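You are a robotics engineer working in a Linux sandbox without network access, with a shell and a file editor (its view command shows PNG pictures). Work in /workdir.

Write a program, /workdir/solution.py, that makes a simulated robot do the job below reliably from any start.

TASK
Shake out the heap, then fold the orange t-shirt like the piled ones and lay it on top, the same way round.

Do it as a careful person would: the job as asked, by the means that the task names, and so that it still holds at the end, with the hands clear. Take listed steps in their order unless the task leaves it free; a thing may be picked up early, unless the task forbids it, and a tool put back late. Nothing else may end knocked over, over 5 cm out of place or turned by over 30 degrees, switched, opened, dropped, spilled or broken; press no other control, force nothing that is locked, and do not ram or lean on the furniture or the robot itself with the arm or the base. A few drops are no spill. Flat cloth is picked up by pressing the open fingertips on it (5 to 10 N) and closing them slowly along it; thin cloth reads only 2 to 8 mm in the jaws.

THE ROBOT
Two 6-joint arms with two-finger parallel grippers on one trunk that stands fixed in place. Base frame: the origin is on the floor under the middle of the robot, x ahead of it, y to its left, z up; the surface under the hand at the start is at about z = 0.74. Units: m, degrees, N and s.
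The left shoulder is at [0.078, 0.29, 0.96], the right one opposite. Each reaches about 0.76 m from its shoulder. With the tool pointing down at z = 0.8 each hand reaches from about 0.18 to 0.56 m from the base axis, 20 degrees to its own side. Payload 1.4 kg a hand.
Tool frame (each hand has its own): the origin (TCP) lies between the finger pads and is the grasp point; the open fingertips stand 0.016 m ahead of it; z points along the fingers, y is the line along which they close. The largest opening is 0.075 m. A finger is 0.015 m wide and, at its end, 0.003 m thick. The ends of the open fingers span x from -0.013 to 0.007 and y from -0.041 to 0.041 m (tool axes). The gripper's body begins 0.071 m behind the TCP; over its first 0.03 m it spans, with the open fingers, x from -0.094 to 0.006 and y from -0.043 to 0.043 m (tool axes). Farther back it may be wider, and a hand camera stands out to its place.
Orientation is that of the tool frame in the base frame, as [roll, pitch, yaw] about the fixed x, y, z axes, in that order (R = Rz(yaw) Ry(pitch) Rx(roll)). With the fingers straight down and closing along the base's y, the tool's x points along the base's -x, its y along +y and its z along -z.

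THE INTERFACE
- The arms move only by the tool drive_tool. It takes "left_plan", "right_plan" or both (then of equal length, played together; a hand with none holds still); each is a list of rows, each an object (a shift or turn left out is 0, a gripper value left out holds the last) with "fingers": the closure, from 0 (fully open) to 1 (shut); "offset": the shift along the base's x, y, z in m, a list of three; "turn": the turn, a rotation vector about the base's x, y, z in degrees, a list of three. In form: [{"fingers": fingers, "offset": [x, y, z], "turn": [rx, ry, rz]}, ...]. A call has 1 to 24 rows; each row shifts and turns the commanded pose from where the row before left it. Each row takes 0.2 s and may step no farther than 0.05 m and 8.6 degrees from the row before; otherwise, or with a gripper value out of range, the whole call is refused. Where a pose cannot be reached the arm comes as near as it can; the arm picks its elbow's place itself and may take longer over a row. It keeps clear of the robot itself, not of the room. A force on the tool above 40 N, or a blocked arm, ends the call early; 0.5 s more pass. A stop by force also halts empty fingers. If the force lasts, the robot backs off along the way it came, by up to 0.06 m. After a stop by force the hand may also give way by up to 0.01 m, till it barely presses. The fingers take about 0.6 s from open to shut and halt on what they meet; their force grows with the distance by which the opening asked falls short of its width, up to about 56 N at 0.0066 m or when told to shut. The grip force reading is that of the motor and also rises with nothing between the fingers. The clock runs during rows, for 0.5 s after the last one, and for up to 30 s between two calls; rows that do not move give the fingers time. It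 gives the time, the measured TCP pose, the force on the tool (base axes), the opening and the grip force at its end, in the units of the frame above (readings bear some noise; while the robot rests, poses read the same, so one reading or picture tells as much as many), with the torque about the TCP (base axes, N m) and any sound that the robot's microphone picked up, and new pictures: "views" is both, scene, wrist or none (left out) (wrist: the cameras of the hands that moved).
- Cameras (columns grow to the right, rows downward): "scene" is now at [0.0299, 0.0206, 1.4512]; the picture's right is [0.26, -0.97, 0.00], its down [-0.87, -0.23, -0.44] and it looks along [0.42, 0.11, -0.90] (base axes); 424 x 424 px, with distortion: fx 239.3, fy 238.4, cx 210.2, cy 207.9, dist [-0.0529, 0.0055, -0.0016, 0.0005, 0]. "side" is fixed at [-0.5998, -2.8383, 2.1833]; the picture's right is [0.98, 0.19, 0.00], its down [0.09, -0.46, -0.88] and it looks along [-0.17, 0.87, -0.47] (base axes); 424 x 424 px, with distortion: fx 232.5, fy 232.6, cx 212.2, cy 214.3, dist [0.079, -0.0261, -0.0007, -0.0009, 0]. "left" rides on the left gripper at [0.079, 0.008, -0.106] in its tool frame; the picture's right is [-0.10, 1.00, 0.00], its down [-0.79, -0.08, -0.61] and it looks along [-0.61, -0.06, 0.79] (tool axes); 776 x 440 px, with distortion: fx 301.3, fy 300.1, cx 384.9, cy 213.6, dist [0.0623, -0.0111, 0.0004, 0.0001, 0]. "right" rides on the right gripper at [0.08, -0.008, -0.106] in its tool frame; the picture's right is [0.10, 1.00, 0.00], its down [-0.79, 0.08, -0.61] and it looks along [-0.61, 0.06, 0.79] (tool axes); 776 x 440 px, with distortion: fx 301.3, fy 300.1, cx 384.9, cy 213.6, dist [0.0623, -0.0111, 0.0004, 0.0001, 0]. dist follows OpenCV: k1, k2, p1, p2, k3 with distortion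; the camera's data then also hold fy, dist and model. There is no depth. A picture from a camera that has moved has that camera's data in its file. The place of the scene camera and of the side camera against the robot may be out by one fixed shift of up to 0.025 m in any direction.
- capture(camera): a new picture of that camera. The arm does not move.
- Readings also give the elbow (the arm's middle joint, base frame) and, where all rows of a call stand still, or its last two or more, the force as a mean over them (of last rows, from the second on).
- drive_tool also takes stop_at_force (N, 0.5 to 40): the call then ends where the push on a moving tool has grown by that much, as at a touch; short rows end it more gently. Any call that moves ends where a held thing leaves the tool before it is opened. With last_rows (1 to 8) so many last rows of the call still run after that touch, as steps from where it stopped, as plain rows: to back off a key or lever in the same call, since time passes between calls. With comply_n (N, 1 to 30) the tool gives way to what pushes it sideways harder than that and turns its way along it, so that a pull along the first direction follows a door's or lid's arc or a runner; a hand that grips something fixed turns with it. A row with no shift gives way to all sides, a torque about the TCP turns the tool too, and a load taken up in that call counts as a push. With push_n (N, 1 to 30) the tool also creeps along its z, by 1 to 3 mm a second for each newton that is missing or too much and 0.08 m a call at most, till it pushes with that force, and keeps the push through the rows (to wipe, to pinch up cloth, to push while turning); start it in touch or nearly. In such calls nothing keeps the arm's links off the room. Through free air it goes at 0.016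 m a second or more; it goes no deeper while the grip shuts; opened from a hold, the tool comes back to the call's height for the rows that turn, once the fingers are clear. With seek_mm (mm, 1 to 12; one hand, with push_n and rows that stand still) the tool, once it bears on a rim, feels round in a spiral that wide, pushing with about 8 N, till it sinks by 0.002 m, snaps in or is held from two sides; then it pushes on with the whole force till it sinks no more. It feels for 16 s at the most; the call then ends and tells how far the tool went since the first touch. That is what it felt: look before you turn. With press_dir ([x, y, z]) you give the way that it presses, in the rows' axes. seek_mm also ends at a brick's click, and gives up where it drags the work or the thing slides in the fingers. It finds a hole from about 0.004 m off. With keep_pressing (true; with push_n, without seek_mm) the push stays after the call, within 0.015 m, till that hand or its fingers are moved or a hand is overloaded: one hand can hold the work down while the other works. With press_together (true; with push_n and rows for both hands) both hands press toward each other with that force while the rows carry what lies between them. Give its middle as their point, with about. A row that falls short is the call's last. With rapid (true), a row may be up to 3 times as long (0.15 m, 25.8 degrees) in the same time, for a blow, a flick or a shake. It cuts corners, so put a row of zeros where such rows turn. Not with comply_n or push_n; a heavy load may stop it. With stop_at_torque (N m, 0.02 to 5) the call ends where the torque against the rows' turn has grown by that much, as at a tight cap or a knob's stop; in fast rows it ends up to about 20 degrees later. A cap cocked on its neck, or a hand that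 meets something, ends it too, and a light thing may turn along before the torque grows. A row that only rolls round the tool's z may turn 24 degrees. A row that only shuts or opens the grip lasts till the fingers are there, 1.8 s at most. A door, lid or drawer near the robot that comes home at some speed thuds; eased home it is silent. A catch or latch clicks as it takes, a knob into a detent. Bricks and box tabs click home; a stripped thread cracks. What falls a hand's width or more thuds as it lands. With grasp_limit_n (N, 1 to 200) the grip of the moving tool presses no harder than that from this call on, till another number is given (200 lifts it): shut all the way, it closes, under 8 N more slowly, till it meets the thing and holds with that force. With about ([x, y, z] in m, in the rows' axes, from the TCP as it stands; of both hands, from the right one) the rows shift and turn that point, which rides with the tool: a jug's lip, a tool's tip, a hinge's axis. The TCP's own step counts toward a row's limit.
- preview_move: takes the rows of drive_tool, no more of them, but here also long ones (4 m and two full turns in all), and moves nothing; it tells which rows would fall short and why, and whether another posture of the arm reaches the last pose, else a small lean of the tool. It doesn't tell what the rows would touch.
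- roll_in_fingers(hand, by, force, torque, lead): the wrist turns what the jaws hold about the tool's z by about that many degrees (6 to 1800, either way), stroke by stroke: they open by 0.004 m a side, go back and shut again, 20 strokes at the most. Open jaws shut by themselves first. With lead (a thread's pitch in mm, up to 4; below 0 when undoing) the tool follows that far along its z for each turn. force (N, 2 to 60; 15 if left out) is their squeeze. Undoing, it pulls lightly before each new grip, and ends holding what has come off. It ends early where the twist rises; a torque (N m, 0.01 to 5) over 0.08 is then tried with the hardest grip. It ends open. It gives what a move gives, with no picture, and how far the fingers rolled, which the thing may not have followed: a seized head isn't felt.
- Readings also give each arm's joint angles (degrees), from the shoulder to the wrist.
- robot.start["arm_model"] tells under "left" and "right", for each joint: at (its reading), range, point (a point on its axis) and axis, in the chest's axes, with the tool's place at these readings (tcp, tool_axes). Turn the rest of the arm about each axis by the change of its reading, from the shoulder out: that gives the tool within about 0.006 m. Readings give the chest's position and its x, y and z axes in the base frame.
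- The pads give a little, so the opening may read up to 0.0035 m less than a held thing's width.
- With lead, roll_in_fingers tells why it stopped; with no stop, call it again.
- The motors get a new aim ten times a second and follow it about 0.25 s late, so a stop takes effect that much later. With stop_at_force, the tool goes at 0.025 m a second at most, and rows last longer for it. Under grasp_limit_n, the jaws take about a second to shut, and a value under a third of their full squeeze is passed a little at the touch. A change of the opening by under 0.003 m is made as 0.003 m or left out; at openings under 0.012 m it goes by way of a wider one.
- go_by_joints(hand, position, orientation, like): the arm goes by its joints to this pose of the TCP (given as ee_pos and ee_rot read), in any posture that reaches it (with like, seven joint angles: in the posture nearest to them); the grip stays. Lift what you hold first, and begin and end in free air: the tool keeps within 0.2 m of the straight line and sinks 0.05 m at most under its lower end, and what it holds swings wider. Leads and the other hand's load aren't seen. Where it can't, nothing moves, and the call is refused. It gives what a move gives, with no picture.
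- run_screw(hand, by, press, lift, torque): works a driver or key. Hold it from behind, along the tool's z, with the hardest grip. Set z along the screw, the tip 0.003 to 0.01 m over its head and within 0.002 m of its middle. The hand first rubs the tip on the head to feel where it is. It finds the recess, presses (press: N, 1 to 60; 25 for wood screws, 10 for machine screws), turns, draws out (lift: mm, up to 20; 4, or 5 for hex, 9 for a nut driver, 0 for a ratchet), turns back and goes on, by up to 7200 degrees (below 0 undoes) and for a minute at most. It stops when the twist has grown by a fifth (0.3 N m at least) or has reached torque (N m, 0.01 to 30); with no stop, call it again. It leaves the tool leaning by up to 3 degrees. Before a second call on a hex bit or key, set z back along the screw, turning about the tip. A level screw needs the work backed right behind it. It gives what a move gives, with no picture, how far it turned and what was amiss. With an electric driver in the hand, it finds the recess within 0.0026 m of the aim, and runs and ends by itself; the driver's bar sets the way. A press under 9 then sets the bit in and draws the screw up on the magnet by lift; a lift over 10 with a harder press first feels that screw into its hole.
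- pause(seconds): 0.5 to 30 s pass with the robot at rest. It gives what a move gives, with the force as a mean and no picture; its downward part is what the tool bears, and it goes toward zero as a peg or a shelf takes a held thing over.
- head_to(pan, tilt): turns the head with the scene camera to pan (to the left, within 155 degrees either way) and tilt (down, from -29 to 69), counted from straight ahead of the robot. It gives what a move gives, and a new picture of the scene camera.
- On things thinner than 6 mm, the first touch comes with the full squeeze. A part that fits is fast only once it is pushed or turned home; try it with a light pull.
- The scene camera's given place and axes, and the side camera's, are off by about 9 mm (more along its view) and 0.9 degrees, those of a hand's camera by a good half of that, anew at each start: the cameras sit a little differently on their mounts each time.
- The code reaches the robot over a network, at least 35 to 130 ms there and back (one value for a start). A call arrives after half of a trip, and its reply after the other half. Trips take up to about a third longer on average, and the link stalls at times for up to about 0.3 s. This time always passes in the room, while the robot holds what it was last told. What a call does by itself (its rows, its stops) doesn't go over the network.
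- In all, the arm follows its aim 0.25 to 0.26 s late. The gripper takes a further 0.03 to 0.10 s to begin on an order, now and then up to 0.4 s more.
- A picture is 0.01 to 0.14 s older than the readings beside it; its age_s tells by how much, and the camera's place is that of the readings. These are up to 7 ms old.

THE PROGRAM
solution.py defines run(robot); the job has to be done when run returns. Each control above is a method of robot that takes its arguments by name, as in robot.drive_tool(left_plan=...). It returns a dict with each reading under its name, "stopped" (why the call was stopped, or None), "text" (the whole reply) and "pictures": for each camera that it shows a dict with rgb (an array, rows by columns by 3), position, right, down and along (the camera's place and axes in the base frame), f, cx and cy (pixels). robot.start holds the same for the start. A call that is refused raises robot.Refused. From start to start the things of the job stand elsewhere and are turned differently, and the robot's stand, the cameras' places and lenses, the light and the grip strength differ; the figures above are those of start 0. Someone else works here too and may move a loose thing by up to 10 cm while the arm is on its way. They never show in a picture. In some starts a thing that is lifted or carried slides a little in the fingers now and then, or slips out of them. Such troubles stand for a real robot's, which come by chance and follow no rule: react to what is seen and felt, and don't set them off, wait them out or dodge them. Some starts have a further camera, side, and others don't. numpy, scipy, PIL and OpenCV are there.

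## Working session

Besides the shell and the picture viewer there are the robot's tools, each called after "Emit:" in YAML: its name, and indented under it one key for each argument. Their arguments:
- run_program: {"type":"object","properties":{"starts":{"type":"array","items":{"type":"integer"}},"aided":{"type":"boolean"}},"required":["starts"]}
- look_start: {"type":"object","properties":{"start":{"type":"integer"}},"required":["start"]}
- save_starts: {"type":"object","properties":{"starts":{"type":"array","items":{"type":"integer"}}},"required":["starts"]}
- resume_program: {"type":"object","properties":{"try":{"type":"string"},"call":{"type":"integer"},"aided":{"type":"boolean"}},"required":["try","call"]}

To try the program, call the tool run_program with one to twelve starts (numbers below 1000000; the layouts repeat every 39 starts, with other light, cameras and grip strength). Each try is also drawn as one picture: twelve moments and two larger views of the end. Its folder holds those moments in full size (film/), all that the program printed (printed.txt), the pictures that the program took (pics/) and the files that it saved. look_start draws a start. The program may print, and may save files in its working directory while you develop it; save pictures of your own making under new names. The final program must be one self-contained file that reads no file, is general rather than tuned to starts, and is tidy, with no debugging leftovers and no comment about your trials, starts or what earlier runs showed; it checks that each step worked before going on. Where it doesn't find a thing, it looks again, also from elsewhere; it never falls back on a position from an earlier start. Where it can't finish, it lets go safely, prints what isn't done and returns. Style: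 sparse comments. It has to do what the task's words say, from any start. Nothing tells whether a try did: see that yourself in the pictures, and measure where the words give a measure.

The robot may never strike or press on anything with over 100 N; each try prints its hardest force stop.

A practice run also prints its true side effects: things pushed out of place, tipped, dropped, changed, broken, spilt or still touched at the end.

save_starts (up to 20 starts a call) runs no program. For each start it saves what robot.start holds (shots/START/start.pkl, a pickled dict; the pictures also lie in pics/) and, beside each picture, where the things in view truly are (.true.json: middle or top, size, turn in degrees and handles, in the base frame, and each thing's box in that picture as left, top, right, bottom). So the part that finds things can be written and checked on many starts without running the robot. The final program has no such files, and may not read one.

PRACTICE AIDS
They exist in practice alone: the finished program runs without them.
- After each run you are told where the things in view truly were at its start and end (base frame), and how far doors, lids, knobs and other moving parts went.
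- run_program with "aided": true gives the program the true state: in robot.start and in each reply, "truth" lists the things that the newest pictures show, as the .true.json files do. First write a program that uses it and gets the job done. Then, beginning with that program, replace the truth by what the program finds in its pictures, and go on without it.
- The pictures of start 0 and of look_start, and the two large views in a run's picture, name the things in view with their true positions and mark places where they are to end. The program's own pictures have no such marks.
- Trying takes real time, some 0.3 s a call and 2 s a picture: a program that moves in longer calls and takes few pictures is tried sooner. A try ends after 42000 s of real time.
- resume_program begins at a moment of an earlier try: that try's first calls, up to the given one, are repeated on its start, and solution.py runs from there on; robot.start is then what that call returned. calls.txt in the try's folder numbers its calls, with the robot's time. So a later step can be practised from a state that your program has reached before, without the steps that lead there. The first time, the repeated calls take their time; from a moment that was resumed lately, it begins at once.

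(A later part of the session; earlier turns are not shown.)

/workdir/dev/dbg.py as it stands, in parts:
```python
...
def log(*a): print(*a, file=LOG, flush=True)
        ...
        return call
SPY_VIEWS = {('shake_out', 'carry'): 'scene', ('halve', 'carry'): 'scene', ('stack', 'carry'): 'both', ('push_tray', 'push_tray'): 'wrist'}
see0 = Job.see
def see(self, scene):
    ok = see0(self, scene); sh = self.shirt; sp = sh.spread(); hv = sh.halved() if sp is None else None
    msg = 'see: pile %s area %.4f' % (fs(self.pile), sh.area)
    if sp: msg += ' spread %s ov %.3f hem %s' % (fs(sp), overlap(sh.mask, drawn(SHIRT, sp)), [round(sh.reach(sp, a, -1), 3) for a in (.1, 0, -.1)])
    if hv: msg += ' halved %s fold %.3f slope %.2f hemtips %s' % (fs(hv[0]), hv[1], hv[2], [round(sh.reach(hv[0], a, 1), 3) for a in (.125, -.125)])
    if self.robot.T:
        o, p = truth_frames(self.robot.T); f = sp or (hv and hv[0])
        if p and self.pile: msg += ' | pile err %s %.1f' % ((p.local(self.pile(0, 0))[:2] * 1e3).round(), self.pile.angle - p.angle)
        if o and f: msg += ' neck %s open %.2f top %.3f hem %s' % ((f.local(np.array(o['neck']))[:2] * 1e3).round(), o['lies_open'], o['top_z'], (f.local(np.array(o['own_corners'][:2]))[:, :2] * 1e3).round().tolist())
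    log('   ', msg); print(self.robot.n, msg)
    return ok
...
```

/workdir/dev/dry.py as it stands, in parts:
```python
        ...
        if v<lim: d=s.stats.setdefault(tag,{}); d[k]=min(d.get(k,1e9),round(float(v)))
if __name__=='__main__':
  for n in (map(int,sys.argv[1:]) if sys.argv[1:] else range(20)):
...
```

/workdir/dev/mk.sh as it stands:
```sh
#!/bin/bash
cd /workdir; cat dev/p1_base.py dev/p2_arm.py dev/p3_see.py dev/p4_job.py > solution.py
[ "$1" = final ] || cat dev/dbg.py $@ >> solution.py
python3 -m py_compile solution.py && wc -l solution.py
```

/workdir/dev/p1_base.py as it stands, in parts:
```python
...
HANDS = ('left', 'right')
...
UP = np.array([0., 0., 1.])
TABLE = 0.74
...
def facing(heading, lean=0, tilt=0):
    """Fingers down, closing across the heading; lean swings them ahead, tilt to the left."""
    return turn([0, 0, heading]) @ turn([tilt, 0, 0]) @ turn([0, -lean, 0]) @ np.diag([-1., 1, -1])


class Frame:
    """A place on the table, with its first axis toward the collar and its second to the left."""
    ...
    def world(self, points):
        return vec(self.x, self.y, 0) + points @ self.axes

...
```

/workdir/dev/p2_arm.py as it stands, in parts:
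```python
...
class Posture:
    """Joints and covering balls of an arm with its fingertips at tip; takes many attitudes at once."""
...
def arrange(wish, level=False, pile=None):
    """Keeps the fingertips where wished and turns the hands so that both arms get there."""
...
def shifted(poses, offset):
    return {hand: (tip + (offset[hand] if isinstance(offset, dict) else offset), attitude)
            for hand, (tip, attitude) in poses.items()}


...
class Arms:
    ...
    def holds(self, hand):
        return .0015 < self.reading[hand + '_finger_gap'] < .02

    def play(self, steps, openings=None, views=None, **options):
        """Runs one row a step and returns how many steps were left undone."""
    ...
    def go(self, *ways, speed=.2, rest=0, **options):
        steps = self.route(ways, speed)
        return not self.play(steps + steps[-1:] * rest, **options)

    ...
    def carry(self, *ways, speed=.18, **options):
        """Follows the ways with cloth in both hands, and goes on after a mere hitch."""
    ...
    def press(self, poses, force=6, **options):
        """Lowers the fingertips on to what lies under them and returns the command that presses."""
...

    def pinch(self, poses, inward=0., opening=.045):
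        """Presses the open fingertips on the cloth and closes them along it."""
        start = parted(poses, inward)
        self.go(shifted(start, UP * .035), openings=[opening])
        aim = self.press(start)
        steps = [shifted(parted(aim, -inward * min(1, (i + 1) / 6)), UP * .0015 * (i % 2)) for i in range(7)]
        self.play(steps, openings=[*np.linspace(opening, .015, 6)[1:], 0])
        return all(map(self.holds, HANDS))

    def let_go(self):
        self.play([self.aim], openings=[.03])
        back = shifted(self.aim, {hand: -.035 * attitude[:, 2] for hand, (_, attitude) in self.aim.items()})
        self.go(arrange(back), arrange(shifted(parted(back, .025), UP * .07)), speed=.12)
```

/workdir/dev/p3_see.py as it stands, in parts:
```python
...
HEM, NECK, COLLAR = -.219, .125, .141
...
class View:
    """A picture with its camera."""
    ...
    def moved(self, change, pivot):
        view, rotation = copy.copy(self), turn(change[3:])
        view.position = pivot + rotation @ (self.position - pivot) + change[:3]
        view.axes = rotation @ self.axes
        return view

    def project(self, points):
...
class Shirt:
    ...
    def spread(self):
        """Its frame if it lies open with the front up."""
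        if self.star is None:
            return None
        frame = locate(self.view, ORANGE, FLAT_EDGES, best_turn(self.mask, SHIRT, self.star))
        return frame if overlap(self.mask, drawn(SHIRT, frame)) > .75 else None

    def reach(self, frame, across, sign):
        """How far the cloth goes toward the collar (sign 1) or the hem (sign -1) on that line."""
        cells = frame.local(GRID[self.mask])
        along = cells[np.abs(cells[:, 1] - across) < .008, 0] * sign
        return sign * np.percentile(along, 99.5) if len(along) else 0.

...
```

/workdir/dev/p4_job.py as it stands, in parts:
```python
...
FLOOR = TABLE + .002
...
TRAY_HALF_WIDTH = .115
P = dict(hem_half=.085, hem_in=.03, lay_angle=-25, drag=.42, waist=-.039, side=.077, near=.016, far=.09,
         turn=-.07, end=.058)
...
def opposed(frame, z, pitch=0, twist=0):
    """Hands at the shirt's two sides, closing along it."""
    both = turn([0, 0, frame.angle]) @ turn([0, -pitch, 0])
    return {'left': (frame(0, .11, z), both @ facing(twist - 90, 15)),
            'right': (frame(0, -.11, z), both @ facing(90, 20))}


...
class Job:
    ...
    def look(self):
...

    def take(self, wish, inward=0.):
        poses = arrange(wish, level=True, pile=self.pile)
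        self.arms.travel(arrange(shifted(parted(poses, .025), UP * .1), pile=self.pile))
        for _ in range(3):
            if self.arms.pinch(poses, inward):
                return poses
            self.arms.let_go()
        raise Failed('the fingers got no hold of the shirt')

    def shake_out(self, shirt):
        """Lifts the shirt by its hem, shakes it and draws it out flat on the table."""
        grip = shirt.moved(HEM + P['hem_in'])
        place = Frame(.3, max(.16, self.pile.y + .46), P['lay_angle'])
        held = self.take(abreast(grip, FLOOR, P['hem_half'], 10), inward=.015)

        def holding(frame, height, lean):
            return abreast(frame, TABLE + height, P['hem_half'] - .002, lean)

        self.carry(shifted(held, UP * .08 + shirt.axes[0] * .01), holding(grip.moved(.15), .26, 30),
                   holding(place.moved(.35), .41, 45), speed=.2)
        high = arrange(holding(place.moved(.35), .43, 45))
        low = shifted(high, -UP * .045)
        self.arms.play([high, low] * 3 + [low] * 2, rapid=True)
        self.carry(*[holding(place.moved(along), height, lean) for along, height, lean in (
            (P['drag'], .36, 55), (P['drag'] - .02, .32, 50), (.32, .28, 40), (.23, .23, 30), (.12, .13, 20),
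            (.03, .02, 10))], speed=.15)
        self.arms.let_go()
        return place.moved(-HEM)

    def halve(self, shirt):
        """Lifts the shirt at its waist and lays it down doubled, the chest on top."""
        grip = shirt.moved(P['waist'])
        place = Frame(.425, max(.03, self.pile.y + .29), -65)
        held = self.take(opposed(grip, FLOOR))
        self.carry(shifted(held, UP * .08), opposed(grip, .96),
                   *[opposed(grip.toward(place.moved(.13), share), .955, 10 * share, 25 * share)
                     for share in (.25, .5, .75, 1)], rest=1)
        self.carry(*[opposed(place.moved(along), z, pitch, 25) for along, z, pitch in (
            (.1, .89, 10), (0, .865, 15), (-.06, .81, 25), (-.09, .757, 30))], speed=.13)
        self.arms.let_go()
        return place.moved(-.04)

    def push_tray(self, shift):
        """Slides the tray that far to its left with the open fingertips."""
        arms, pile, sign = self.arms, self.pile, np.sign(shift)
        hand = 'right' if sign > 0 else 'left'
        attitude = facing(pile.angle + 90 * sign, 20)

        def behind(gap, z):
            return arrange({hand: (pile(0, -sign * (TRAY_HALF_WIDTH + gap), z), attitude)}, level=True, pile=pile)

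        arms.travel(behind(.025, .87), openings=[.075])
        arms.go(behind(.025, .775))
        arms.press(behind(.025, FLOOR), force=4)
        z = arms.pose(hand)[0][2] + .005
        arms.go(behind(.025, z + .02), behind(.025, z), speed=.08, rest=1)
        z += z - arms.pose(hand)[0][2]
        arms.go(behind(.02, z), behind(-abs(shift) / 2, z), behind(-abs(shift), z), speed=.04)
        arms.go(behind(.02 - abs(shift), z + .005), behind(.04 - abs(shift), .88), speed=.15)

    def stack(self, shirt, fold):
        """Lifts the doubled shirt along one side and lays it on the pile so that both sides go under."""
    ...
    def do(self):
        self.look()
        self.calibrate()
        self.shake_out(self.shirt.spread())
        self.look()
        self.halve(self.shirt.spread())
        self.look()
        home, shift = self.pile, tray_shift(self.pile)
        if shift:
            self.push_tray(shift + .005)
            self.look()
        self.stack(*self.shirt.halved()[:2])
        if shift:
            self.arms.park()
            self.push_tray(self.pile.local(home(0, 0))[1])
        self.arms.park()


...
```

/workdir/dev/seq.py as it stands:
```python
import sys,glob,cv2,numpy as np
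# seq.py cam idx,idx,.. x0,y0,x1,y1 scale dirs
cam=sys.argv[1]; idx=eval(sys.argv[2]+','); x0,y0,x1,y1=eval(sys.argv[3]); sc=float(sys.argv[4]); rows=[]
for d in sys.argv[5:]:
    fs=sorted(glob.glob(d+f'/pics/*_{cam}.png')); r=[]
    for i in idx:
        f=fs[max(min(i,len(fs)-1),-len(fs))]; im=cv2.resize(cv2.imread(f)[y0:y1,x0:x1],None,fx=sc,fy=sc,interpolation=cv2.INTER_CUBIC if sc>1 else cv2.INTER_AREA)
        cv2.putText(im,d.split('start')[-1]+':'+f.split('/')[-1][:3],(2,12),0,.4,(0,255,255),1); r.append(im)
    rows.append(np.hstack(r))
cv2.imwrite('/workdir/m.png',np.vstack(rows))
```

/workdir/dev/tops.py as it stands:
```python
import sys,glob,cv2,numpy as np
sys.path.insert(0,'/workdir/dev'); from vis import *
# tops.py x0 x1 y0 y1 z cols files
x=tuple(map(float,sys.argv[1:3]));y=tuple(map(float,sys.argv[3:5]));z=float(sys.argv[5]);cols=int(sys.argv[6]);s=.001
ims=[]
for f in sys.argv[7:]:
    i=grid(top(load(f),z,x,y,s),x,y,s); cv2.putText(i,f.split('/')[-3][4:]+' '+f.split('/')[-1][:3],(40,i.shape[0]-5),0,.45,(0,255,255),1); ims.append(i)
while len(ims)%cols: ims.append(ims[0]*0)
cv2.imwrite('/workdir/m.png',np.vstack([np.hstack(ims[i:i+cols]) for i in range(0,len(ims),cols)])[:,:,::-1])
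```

View /workdir/m.png

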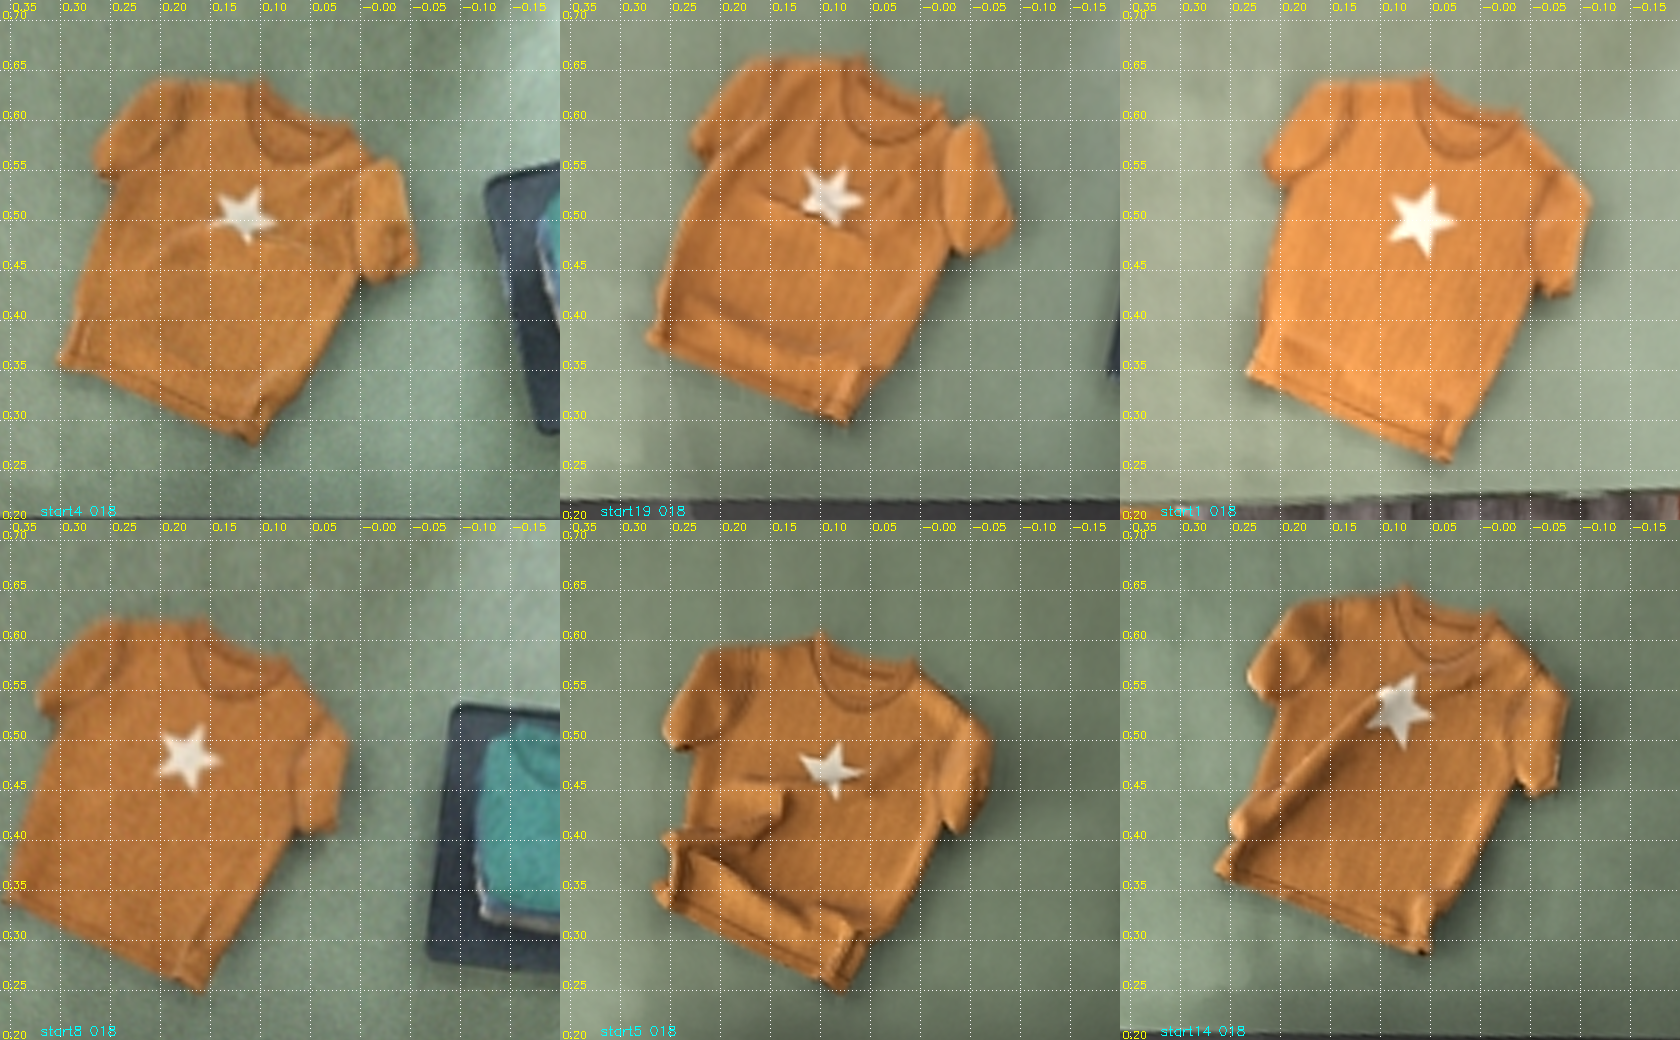

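```bash
cd /workdir && for n in 5 19 8 14; do echo == $n; sed -n '/shake_out>take>pinch  /,/halve>take/p' runs/018_start$n/log.txt | grep -v see: | tail -n +3 | head -11 | cut -c1-215 | sed 's/pile (.*//'; done; python3 dev/seq.py scene 2,3,4 60,70,300,290 2 runs/018_start{5,19}
```

```text
== 5
008 shake_out>take>pinch         t=17/41 | l [0.265 0.13  0.747] e[-4  1 16] F[-1  3 10] g0.0029 | r [ 0.27  -0.05   0.743] e[ 2  0 11] F[-2 -3  7] g0.0027
009 shake_out>carry>carry        t=21/77 | l [0.649 0.088 1.148] e[-3  1 -2] F[ 5 -2  5] g0.0028 | r [ 0.578 -0.061  1.15 ] e[-4  2  0] F[-6 -5 -6] g0.0027
      T c [0.635, 0.009, 1.061] top 1.191 open 0.21 neck [0.636, 0.015, 0.909] own [[0.659, 0.097, 1.129], [0.571, -0.072, 1.123], [0.576, -0.102, 0.96], [0.674, 0.138, 0.976]] pile None
010 shake_out                    t=24/93 | l [0.653 0.087 1.116] e[ 1  0 -9] F[ 5 -2  2] g0.0028 | r [ 0.584 -0.059  1.118] e[ 1  4 -7] F[5 4 3] g0.0027
011 shake_out>carry>carry        t=30/136 | l [0.364 0.223 0.762] e[1 0 2] F[-2 -1  2] g0.0028 | r [0.293 0.07  0.765] e[ 1 -2  5] F[ 0 -2  0] g0.0027
      T c [0.442, 0.097, 0.749] top 0.789 open 0.8 neck [0.585, 0.046, 0.742] own [[0.354, 0.244, 0.742], [0.261, 0.071, 0.742], [0.448, -0.052, 0.741], [0.534, 0.19, 0.741]] pile None
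012 shake_out>let_go             t=30/142 | l [0.363 0.223 0.762] e[1 0 2] F[-1 -1  1] g0.0298 | r [0.293 0.07  0.764] e[ 1 -2  4] F[-1 -3  1] g0.0295
013 shake_out>let_go             t=32/145 | l [0.367 0.253 0.858] e[-3  1 -6] F[-1 -1 -2] g0.0298 | r [0.277 0.048 0.858] e[ 1 -4 -6] F[ 0  3 -2] g0.0295
014 look>park>travel             t=36/147 | l [0.251 0.518 0.955] e[ 1 -2 -5] F[ 0 -1 -2] g0.0298 | r [ 0.2   -0.58   0.975] e[ 0  0 -5] F[ 1 -1 -1] g0.0295
015 look                         t=0/148
      T c [0.441, 0.097, 0.747] top 0.782 open 0.83 neck [0.585, 0.046, 0.742] own [[0.351, 0.253, 0.742], [0.253, 0.074, 0.742], [0.448, -0.052, 0.741], [0.534, 0.19, 0.741]] 
== 19
008 shake_out>take>pinch         t=17/39 | l [0.256 0.189 0.741] e[-3  1  7] F[-1  2  7] g0.0025 | r [0.281 0.011 0.742] e[ 3  2 12] F[-2 -4  5] g0.0032
009 shake_out>carry>carry        t=21/73 | l [0.65  0.087 1.152] e[-2 -1  2] F[-11   2  -7] g0.0023 | r [ 0.58  -0.06   1.153] e[-2  3  3] F[5 4 5] g0.0032
      T c [0.632, -0.006, 1.043] top 1.183 open 0.19 neck [0.628, -0.013, 0.891] own [[0.661, 0.094, 1.112], [0.576, -0.065, 1.125], [0.583, -0.117, 0.955], [0.638, 0.085, 0.942]] pile None
010 shake_out                    t=23/90 | l [0.658 0.088 1.114] e[  5   0 -11] F[ 7 -3  2] g0.0023 | r [ 0.582 -0.058  1.117] e[ 0  5 -8] F[5 4 3] g0.0032
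011 shake_out>carry>carry        t=29/131 | l [0.365 0.221 0.764] e[ 3 -2  4] F[ 2 -1  0] g0.0023 | r [0.294 0.072 0.762] e[2 0 2] F[0 0 0] g0.0032
      T c [0.453, 0.081, 0.749] top 0.783 open 0.78 neck [0.587, 0.007, 0.742] own [[0.348, 0.237, 0.742], [0.27, 0.071, 0.75], [0.473, -0.077, 0.741], [0.54, 0.147, 0.741]] 
012 shake_out>let_go             t=30/137 | l [0.364 0.221 0.763] e[ 1 -1  3] F[ 0 -1  1] g0.0302 | r [0.294 0.073 0.761] e[2 1 1] F[-1 -2  1] g0.0302
013 shake_out>let_go             t=32/143 | l [0.366 0.254 0.858] e[-4  1 -6] F[-1  0 -2] g0.0302 | r [0.275 0.051 0.856] e[-1 -1 -8] F[-3 -3 -2] g0.0302
014 look>park>travel             t=36/145 | l [0.249 0.518 0.955] e[-1 -2 -5] F[ 1  0 -2] g0.0302 | r [ 0.2   -0.582  0.971] e[ 0 -2 -9] F[ 0  2 -2] g0.0302
015 look                         t=0/145
      T c [0.452, 0.081, 0.747] top 0.783 open 0.83 neck [0.587, 0.007, 0.742] own [[0.341, 0.249, 0.742], [0.262, 0.064, 0.742], [0.473, -0.077, 0.741], [0.54, 0.147, 0.741]] 
== 8
008 shake_out>take>pinch         t=18/41 | l [0.314 0.271 0.742] e[4 1 6] F[1 1 6] g0.0029 | r [0.339 0.098 0.746] e[12 11 24] F[-2 -6  8] g0.0034
009 shake_out>carry>carry        t=22/90 | l [0.652 0.185 1.15 ] e[0 2 0] F[-10   2  -8] g0.0029 | r [0.582 0.038 1.138] e[  0   6 -12] F[8 9 6] g0.0031
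      T c [0.642, 0.11, 1.023] top 1.168 open 0.23 neck [0.653, 0.112, 0.866] own [[0.65, 0.196, 1.112], [0.565, 0.034, 1.121], [0.554, 0.013, 0.918], [0.693, 0.229, 0.928]] pile None
010 shake_out                    t=24/109 | l [0.654 0.184 1.115] e[  2   0 -10] F[ 7 -1  3] g0.0029 | r [0.583 0.035 1.12 ] e[ 1  2 -5] F[4 3 2] g0.0031
011 shake_out>carry>carry        t=30/155 | l [0.365 0.318 0.765] e[3 0 5] F[1 0 2] g0.0029 | r [0.296 0.169 0.765] e[4 1 5] F[ -6 -12   1] g0.0029
      T c [0.464, 0.182, 0.747] top 0.781 open 0.86 neck [0.609, 0.112, 0.742] own [[0.344, 0.33, 0.753], [0.269, 0.17, 0.755], [0.464, 0.047, 0.741], [0.568, 0.255, 0.741]] 
012 shake_out>let_go             t=30/162 | l [0.362 0.318 0.763] e[0 0 3] F[-2 -1  1] g0.0298 | r [0.296 0.17  0.765] e[4 2 5] F[-1 -3  1] g0.0300
013 shake_out>let_go             t=32/168 | l [0.366 0.348 0.859] e[-4 -1 -5] F[-1 -1 -2] g0.0298 | r [0.279 0.149 0.86 ] e[ 3  2 -5] F[2 6 0] g0.0300
014 look>park>travel             t=37/170 | l [0.25  0.518 0.955] e[ 0 -2 -5] F[ 0 -2 -2] g0.0298 | r [ 0.202 -0.581  0.977] e[ 2 -1 -3] F[ 4 -4  1] g0.0300
015 look                         t=0/171
      T c [0.464, 0.182, 0.745] top 0.763 open 0.91 neck [0.609, 0.112, 0.742] own [[0.35, 0.356, 0.742], [0.254, 0.153, 0.743], [0.464, 0.047, 0.741], [0.568, 0.255, 0.741]] pile None
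== 14
008 shake_out>take>pinch         t=17/35 | l [0.311 0.143 0.742] e[ 3 -2  9] F[-2  2  6] g0.0041 | r [ 0.312 -0.031  0.747] e[ 7  7 17] F[-2 -3 10] g0.0037
009 shake_out>carry>carry        t=21/64 | l [0.649 0.088 1.148] e[-3  0 -2] F[-11   2  -6] g0.0041 | r [ 0.58  -0.062  1.151] e[-2  1  1] F[-8 -5 -6] g0.0037
      T c [0.645, 0.015, 1.024] top 1.171 open 0.22 neck [0.653, 0.03, 0.872] own [[0.648, 0.095, 1.113], [0.572, -0.072, 1.122], [0.581, -0.107, 0.911], [0.688, 0.143, 0.946]] pile None
010 shake_out                    t=23/79 | l [0.651 0.087 1.115] e[ -2  -1 -10] F[ 7 -2  2] g0.0041 | r [ 0.583 -0.061  1.113] e[  1   3 -12] F[5 4 3] g0.0037
011 shake_out>carry>carry        t=29/114 | l [0.364 0.222 0.764] e[ 2 -1  4] F[ 1 -1  2] g0.0041 | r [0.294 0.07  0.761] e[ 2 -2  1] F[ 0 -3  1] g0.0037
      T c [0.463, 0.086, 0.748] top 0.781 open 0.83 neck [0.61, 0.029, 0.742] own [[0.341, 0.244, 0.751], [0.28, 0.052, 0.754], [0.486, -0.048, 0.741], [0.546, 0.171, 0.741]] pile None
012 shake_out>let_go             t=30/118 | l [0.364 0.222 0.764] e[ 2 -1  4] F[ 1 -1  1] g0.0303 | r [0.295 0.071 0.762] e[ 2 -1  2] F[-1 -3  1] g0.0296
013 shake_out>let_go             t=32/124 | l [0.367 0.252 0.859] e[-3  0 -5] F[-1 -2 -2] g0.0303 | r [0.277 0.052 0.859] e[ 1  0 -5] F[ 1  1 -1] g0.0296
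014 look>park>travel             t=36/126 | l [0.249 0.519 0.956] e[-1 -1 -4] F[ 1 -1 -3] g0.0303 | r [ 0.198 -0.583  0.973] e[-2 -3 -7] F[ 4 -3  1] g0.0296
015 look                         t=0/127
      T c [0.463, 0.086, 0.746] top 0.771 open 0.84 neck [0.61, 0.029, 0.742] own [[0.338, 0.24, 0.742], [0.267, 0.042, 0.748], [0.486, -0.048, 0.741], [0.546, 0.171, 0.741]] 
```

View /workdir/m.png

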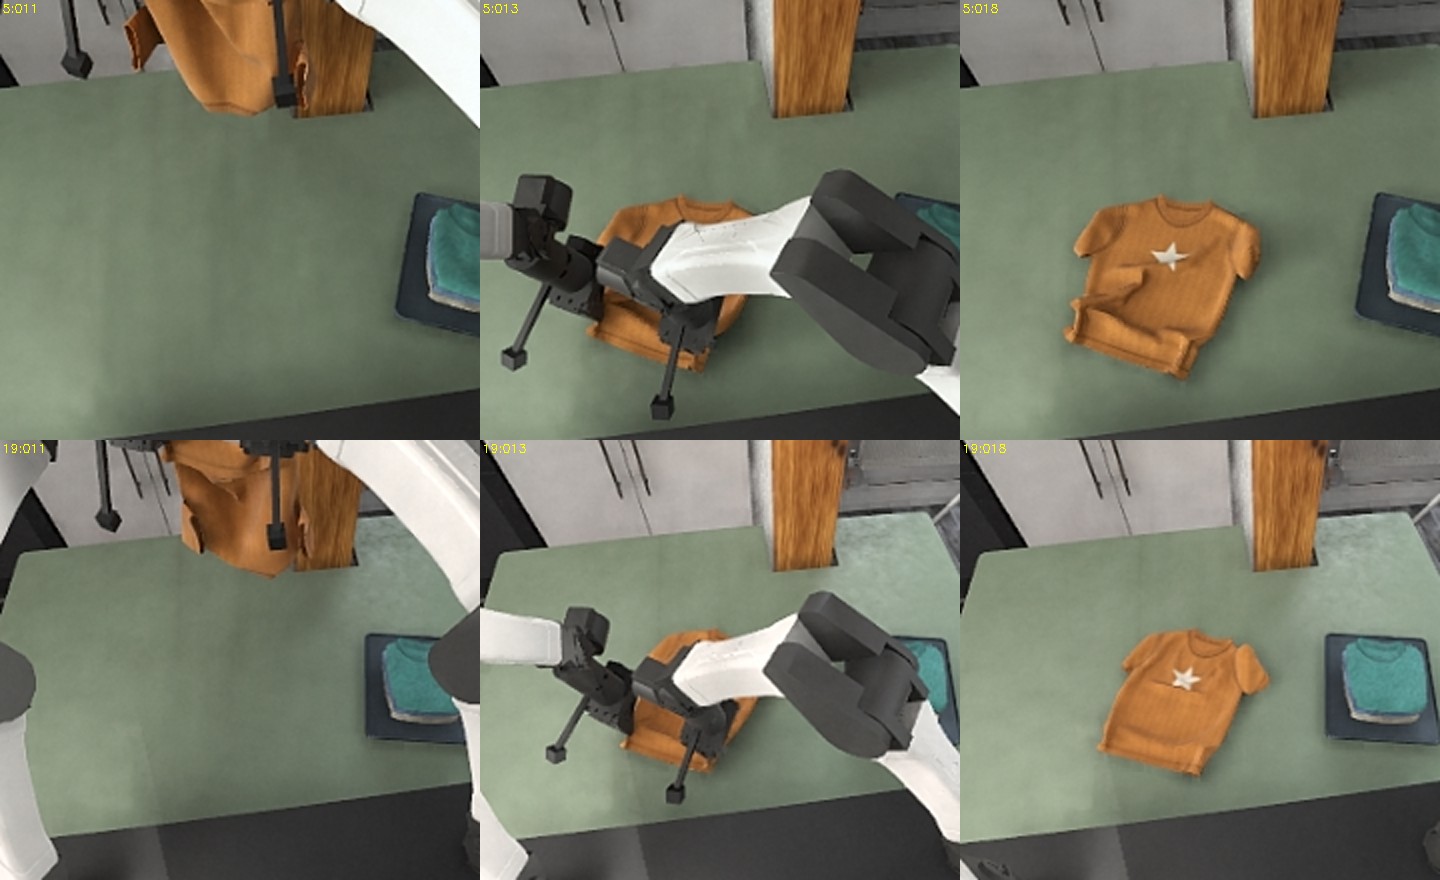

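```bash
cd /workdir && for n in 1 8 19 5; do echo == $n; grep 'stack>take>pinch' runs/018_start$n/log.txt | grep -v 'g0.045.*g0.04.*XX' | awk '!/press/ || 1' | cut -c1-190 | tail -n +2 | head -7; done; for n in 1 14; do grep push_tray runs/018_start$n/log.txt | cut -c1-130; done; python3 dev/tops.py .2 .68 -.12 .28 .75 3 runs/018_start{4,19}/pics/030_scene.png runs/018_start1/pics/031_scene.png runs/018_start{8,5,14}/pics/030_scene.png
```

```text
== 1
036 stack>take>pinch>press       t=93/310 | l [0.444 0.149 0.749] e[10 -4 23] F[-4  2 14] g0.0445 | r [0.501 0.037 0.742] e[ 6  9 31] F[-5 -3  6] g0.0448
037 stack>take>pinch>press       t=94/320 | l [0.444 0.149 0.749] e[10 -5 21] F[-3  1 12] g0.0445 | r [0.501 0.037 0.742] e[ 6  9 31] F[-4 -2  6] g0.0452
038 stack>take>pinch             t=96/339 | l [0.454 0.152 0.748] e[20 -2 20] F[ 0  2 10] g0.0011 | r [0.501 0.04  0.742] e[ 6 11 31] F[-7 -2  6] g0.0061
041 stack>take>pinch             t=101/359 | l [0.451 0.147 0.783] e[-3  3  2] F[-3  1  0] g0.0452 | r [0.512 0.045 0.793] e[ 4  1 12] F[-1  0  1] g0.0452
042 stack>take>pinch>press       t=103/368 | l [0.443 0.15  0.748] e[ 9 -4 23] F[-4  3 14] g0.0448 | r [0.503 0.038 0.742] e[ 8 10 31] F[ 0 -1  6] g0.0452
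043 stack>take>pinch             t=105/383 | l [0.453 0.153 0.748] e[19  0 23] F[-3  3 12] g0.0000 | r [0.501 0.042 0.742] e[ 6 13 31] F[-4 -2  5] g0.0061
046 stack>take>pinch             t=109/398 | l [0.451 0.144 0.784] e[-3  0  3] F[-5  2  2] g0.0448 | r [0.512 0.044 0.793] e[ 5  0 12] F[-3 -2  2] g0.0452
== 8
028 stack>take>pinch>press       t=70/297 | l [0.445 0.204 0.747] e[ 8 -2 19] F[-4  2 12] g0.0451 | r [0.5   0.088 0.749] e[10 13 42] F[0 0 7] g0.0446
029 stack>take>pinch             t=72/312 | l [0.456 0.207 0.745] e[19  1 18] F[-3  2  8] g0.0014 | r [0.501 0.091 0.748] e[11 16 41] F[-4 -2  7] g0.0067
032 stack>take>pinch             t=76/329 | l [0.453 0.2   0.783] e[-2  2  2] F[-5  0  1] g0.0444 | r [0.505 0.09  0.79 ] e[ 4 -1  9] F[-10  -5   2] g0.0446
033 stack>take>pinch>press       t=78/337 | l [0.445 0.204 0.747] e[ 8 -2 19] F[-2  1 12] g0.0442 | r [0.5   0.088 0.749] e[10 13 42] F[-7 -4  8] g0.0446
034 stack>take>pinch             t=80/352 | l [0.457 0.206 0.746] e[19  1 18] F[-1  2  7] g0.0000 | r [0.502 0.09  0.748] e[12 16 41] F[-2 -2  7] g0.0067
037 stack>take>pinch             t=84/368 | l [0.451 0.199 0.783] e[-4  1  2] F[-5  1  1] g0.0451 | r [0.507 0.091 0.795] e[ 6  1 14] F[-3 -2  4] g0.0446
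038 stack>take>pinch>press       t=86/377 | l [0.445 0.203 0.747] e[ 8 -2 19] F[-5  1 12] g0.0446 | r [0.5   0.088 0.749] e[10 13 42] F[ 0 -1  8] g0.0449
== 19
028 stack>take>pinch>press       t=67/278 | l [0.446 0.129 0.748] e[14 -8 22] F[-2  1 10] g0.0448 | r [0.479 0.006 0.742] e[ 7  7 26] F[-1 -2  7] g0.0450
029 stack>take>pinch             t=70/292 | l [0.453 0.127 0.748] e[ 21 -10  22] F[-1  1  8] g0.0051 | r [0.477 0.007 0.742] e[ 5  8 26] F[-2 -1  7] g0.0059
== 5
028 stack>take>pinch>press       t=68/284 | l [0.449 0.147 0.741] e[ 8 -3 15] F[-1  1  7] g0.0447 | r [0.498 0.025 0.744] e[ 9  8 32] F[-7 -4  8] g0.0447
029 stack>take>pinch             t=71/307 | l [0.451 0.145 0.741] e[11 -6 15] F[-2  1  7] g0.0041 | r [0.499 0.029 0.744] e[10 11 31] F[-4 -2  7] g0.0049
026 push_tray>travel             t=71/283 | r [ 0.504 -0.527  0.875] e[0 0 5] F[ 3 -2  0] g0.0749
027 push_tray                    t=72/284 | r [ 0.507 -0.528  0.781] e[ 3 -2  6] F[ 1 -2  2] g0.0749
028 push_tray>press              t=74/286 | r [ 0.5   -0.524  0.742] e[ 3 -1 14] F[-3  3  3] g0.0749
029 push_tray                    t=76/287 | r [ 0.507 -0.528  0.756] e[ 4 -1  9] F[-5  3  1] g0.0749
030 push_tray                    t=79/293 | r [ 0.468 -0.45   0.743] e[ 15 -21   6] F[ 5 -4  1] g0.0749
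031 push_tray                    t=81/295 | r [ 0.469 -0.466  0.876] e[-2 -1 -4] F[-2  0 -2] g0.0749
026 push_tray>travel             t=64/255 | r [ 0.427 -0.536  0.876] e[ 1 -2  6] F[-1  0  2] g0.0745
027 push_tray                    t=65/256 | r [ 0.431 -0.536  0.781] e[ 5 -1  6] F[1 1 3] g0.0745
028 push_tray>press              t=67/260 | r [ 0.427 -0.535  0.752] e[ 9 -6 21] F[-3  2  8] g0.0745
029 push_tray                    t=69/263 | r [ 0.429 -0.535  0.762] e[3 0 5] F[-2  1  1] g0.0745
030 push_tray                    t=72/270 | r [ 0.39  -0.46   0.751] e[ 3 -6 -1] F[ 3 -2 -1] g0.0745
031 push_tray                    t=73/271 | r [ 0.402 -0.489  0.875] e[-2  1 -5] F[ 0  0 -1] g0.0745
```

View /workdir/m.png

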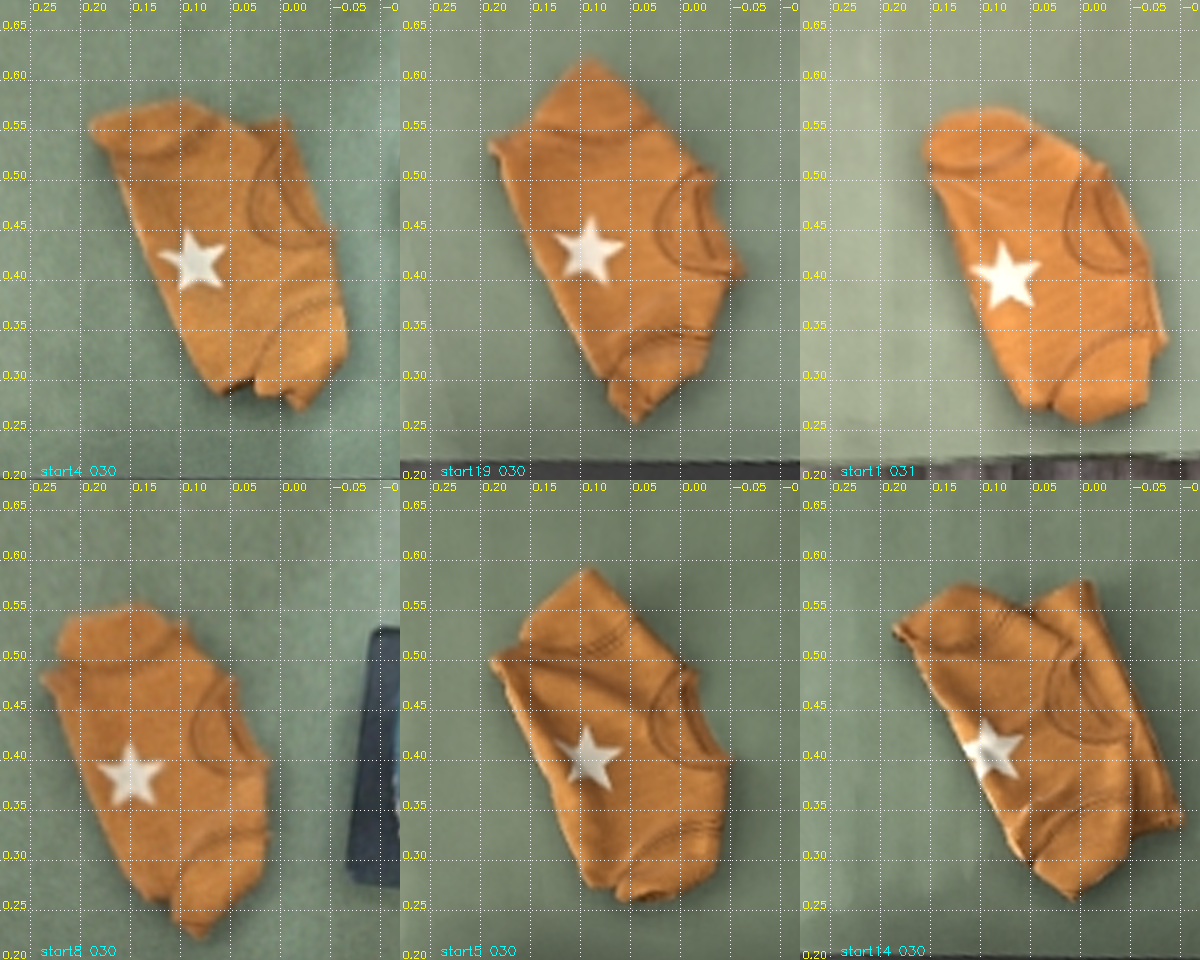

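```bash
cd /workdir && ls runs/018_start14/pics/*_right.png | tr '\n' ' '; python3 dev/seq.py right 3,4,6 130,60,650,440 .95 runs/018_start{1,14}; python3 - <<'E'
exec(''.join(open(f'/workdir/dev/{n}.py').read() for n in('p1_base','p2_arm','p3_see','p4_job')))
for pile in (Frame(.439,-.403,27.6),Frame(.365,-.408,25.7),Frame(.426,-.403,-6)):
  for gap in (.025,-.03,-.07):
    w=facing(pile.angle+90,20); t,R=arrange({'right':(pile(0,-.115-gap,.745),w)},True,pile)['right']
    print(gap,Rotation.from_matrix(w.T@R).as_rotvec(degrees=True).round(),Posture('right',t,R).joints.round())
E
```

```text
runs/018_start14/pics/000_right.png runs/018_start14/pics/003_right.png runs/018_start14/pics/031_right.png runs/018_start14/pics/032_right.png runs/018_start14/pics/034_right.png runs/018_start14/pics/035_right.png runs/018_start14/pics/036_right.png runs/018_start14/pics/038_right.png 0.025 [ 8. 10. 29.] [ -26.   64.   56.   64.    9. -114.]
-0.03 [ 9.  5. 29.] [ -24.   55.   74.   57.   14. -112.]
-0.07 [ 9.  5. 29.] [ -20.   48.   87.   50.   14. -108.]
0.025 [ 8. 10. 29.] [ -31.   49.   86.   50.    9. -117.]
-0.03 [ 8. 10. 29.] [ -27.   40.  102.   42.    9. -113.]
-0.07 [ 9.  5. 29.] [ -25.   36.  109.   40.   14. -112.]
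0.025 [ 3.  5. 10.] [ -35.   49.   86.   51.   14. -110.]
-0.03 [3. 0. 9.] [ -31.   45.   93.   47.   19. -105.]
-0.07 [-0.  5.  0.] [ -23.   42.   99.   44.   14. -107.]
```

View /workdir/m.png

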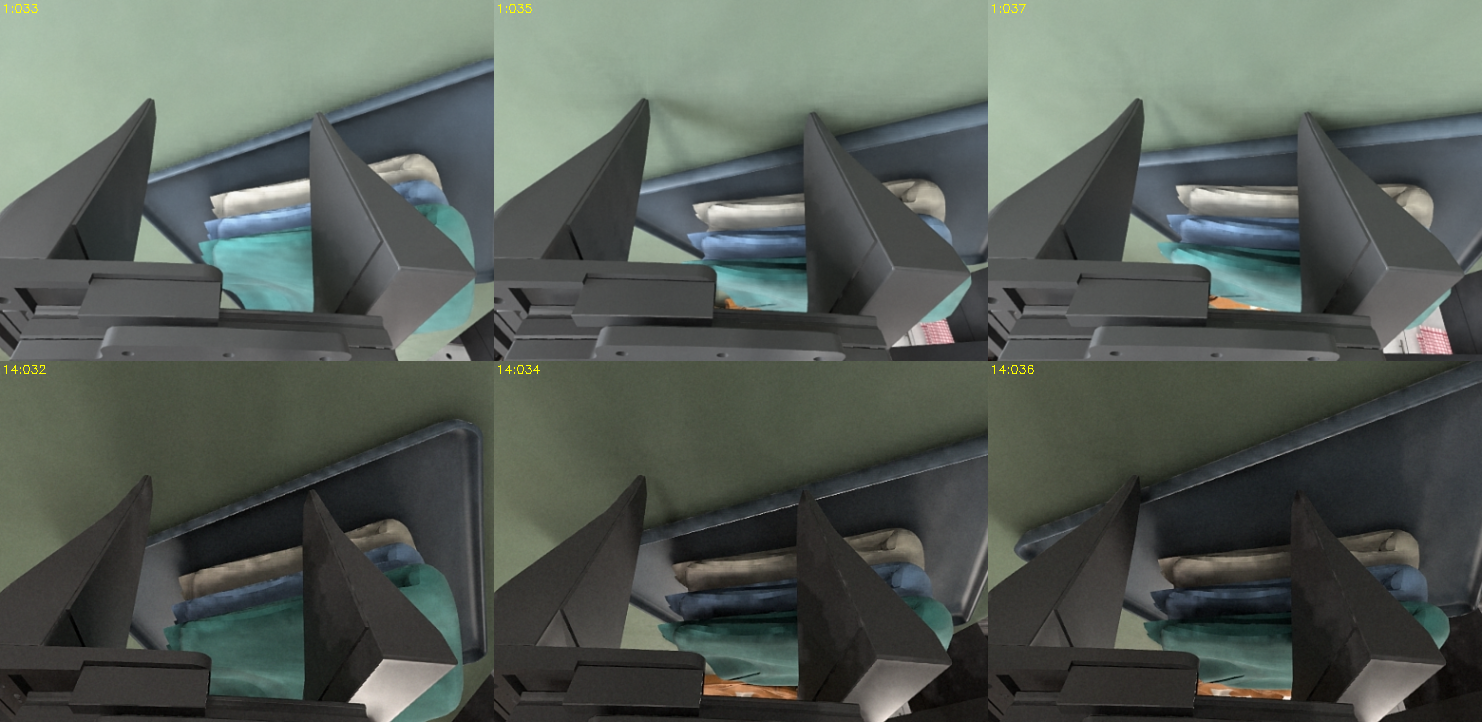

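```bash
cd /workdir && python3 - <<'E'
p='dev/p4_job.py'; s=open(p).read()
a=s.index('    def shake_out('); b=s.index('    def halve(')
s=s[:a]+'''    def shake_out(self, shirt):
        """Lifts the shirt by its hem, shakes it and draws it out flat on the table."""
        grip = shirt.moved(HEM + P['hem_in'])
        place = Frame(.3, max(.16, self.pile.y + .46), P['lay_angle'])
        held = self.take(opposed(grip, FLOOR), opening=P['hem_open'])
        self.carry(shifted(held, UP * .08 + shirt.axes[0] * .01), opposed(grip.moved(.15), 1, 25),
                   opposed(place.moved(.35), 1.14, 45, 10), speed=.2)
        high = arrange(opposed(place.moved(.35), 1.16, 45, 10))
        low = shifted(high, -UP * .045)
        self.arms.play([high, low] * 3 + [low] * 2, rapid=True)
        self.carry(*[opposed(place.moved(along), TABLE + height, pitch, 10) for along, height, pitch in (
            (.41, .35, 55), (.38, .3, 50), (.31, .24, 45), (.22, .16, 40), (.12, .07, 25),
            (P['hem_in'], .016, P['hem_end']))], speed=.15)
        self.arms.let_go()
        return place.moved(-HEM)

'''+s[b:]
s=s.replace("def take(self, wish, inward=0.):","def take(self, wish, opening=.045):").replace("self.arms.pinch(poses, inward)","self.arms.pinch(poses, opening)")
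s=s.replace("P = dict(hem_half=.085, hem_in=.03, lay_angle=-25, drag=.42, waist=-.039, side=.077, near=.016,","P = dict(hem_open=.045, hem_end=0, hem_in=.035, lay_angle=-25, shake=1, waist=-.039, side=.077, near=.028,")
s=s.replace('''        hand = 'right' if sign > 0 else 'left'
        attitude = facing(pile.angle + 90 * sign, 20)
''','''        hand = 'right'
        attitude = facing(pile.angle - 90 * sign, -20)
''')
s=s.replace('''        self.shake_out(self.shirt.spread())
        self.look()
''','''        if P['shake']:
            self.shake_out(self.shirt.spread())
            self.look()
''')
open(p,'w').write(s)
p='dev/p2_arm.py'; s=open(p).read()
s=s.replace("return .0015 < self.reading","return .0007 < self.reading")
a=s.index('    def pinch('); b=s.index('    def let_go(')
s=s[:a]+'''    def pinch(self, poses, opening):
        """Presses the open fingertips on the cloth and closes them along it."""
        self.go(shifted(poses, UP * .035), openings=[opening])
        aim = self.press(poses)
        self.play([shifted(aim, UP * .0015 * (i % 2)) for i in range(7)],
                  openings=[*np.linspace(opening, .015, 6)[1:], 0])
        return all(map(self.holds, HANDS))

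'''+s[b:]
open(p,'w').write(s)
p='dev/dbg.py'; s=open(p).read()
s=s.replace("log('   ', msg); print(self.robot.n, msg)","log('   ', msg)").replace("[round(sh.reach(sp, a, -1), 3) for","[round(float(sh.reach(sp, a, -1)), 3) for").replace("[round(sh.reach(hv[0], a, 1), 3) for","[round(float(sh.reach(hv[0], a, 1)), 3) for")
s=s.replace("    ok = see0(self, scene); sh","    ok = see0(self, scene); pickle.dump(scene, open('see%03d.pkl' % self.robot.n, 'wb'), protocol=4) if 0 else np.savez_compressed('see%03d.npz' % self.robot.n, rgb=(scene.rgb - 3).round().clip(0, 255).astype(np.uint8), position=scene.position, axes=scene.axes, focal=scene.focal, centre=scene.centre, lens=scene.lens); sh")
s=s.replace("('push_tray', 'push_tray'): 'wrist'}","('stack', 'take>pinch'): 'wrist', ('shake_out', 'let_go'): 'wrist'}")
open(p,'w').write(s)
E
cat > dev/v.py <<'E'
VARIANTS = [{}, dict(hem_in=.03, hem_open=.036, hem_end=-10), dict(shake=0)]
E
dev/mk.sh dev/v.py; (python3 dev/dry.py 0 1 3 5 13 8 > /tmp/d1 & python3 dev/dry.py 11 12 14 15 17 19 > /tmp/d2; wait; cat /tmp/d1 /tmp/d2)
```

```text
766 solution.py
0 shift 0.04 t 106 {}
1 shift 0.07 t 110 {}
3 shift 0.00 t 78 {}
5 shift 0.00 t 79 {}
13 shift 0.00 t 79 {}
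8 shift 0.00 t 79 {'stack:659>take': {'slackr': -4}, 'stack:662>carry': {'slackr': -2}}
11 shift 0.07 t 109 {}
12 shift 0.00 t 80 {'stack:659>take': {'slackr': -7}, 'stack:662>carry': {'slackr': -3}}
14 shift 0.06 t 109 {}
15 shift 0.00 t 78 {}
17 shift 0.01 t 105 {}
19 shift 0.00 t 78 {}
```

```bash
cd /workdir && cat > dev/sv.py <<'E'
# sv.py mode idx cols dirs : calibrated top views; mode t (table) or p (pile)
import sys,glob,re
exec(''.join(open(f'/workdir/dev/{n}.py').read() for n in('p1_base','p2_arm','p3_see')))
def load(f):
    d=np.load(f); v=View.__new__(View)
    for k in d: setattr(v,k,d[k])
    v.rgb=v.rgb.astype(np.float32)+3; return v
def rect(v,fr,z,a,b,s):
    A,B=np.meshgrid(np.arange(a[1],a[0],-s),np.arange(b[1],b[0],-s),indexing='ij')
    px=v.project(fr.world(np.stack([A,B,A*0+z],-1))).astype(np.float32)
    return np.ascontiguousarray(cv2.remap(v.rgb,px,None,cv2.INTER_CUBIC).clip(0,255).astype(np.uint8))
def sheet(ims,cols):
    while len(ims)%cols: ims.append(ims[0]*0)
    cv2.imwrite('/workdir/m.png',np.vstack([np.hstack(ims[i:i+cols]) for i in range(0,len(ims),cols)])[:,:,::-1])
if __name__=='__main__':
    mode=sys.argv[1]; idx=eval(sys.argv[2]+','); ims=[]
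    for d in sys.argv[4:]:
        fs=sorted(glob.glob(d+'/see*.npz'))
        for i in idx:
            f=fs[min(i,len(fs)-1)]; v=load(f)
            im=rect(v,Frame(0,0,0),.746,(.2,.7),(-.16,.38),.0015)
            cv2.putText(im,d.split('start')[-1]+':'+f[-7:-4],(2,12),0,.45,(255,255,0),1); ims.append(im)
    sheet(ims,int(sys.argv[3]))
E
```

```text
(no output)
```

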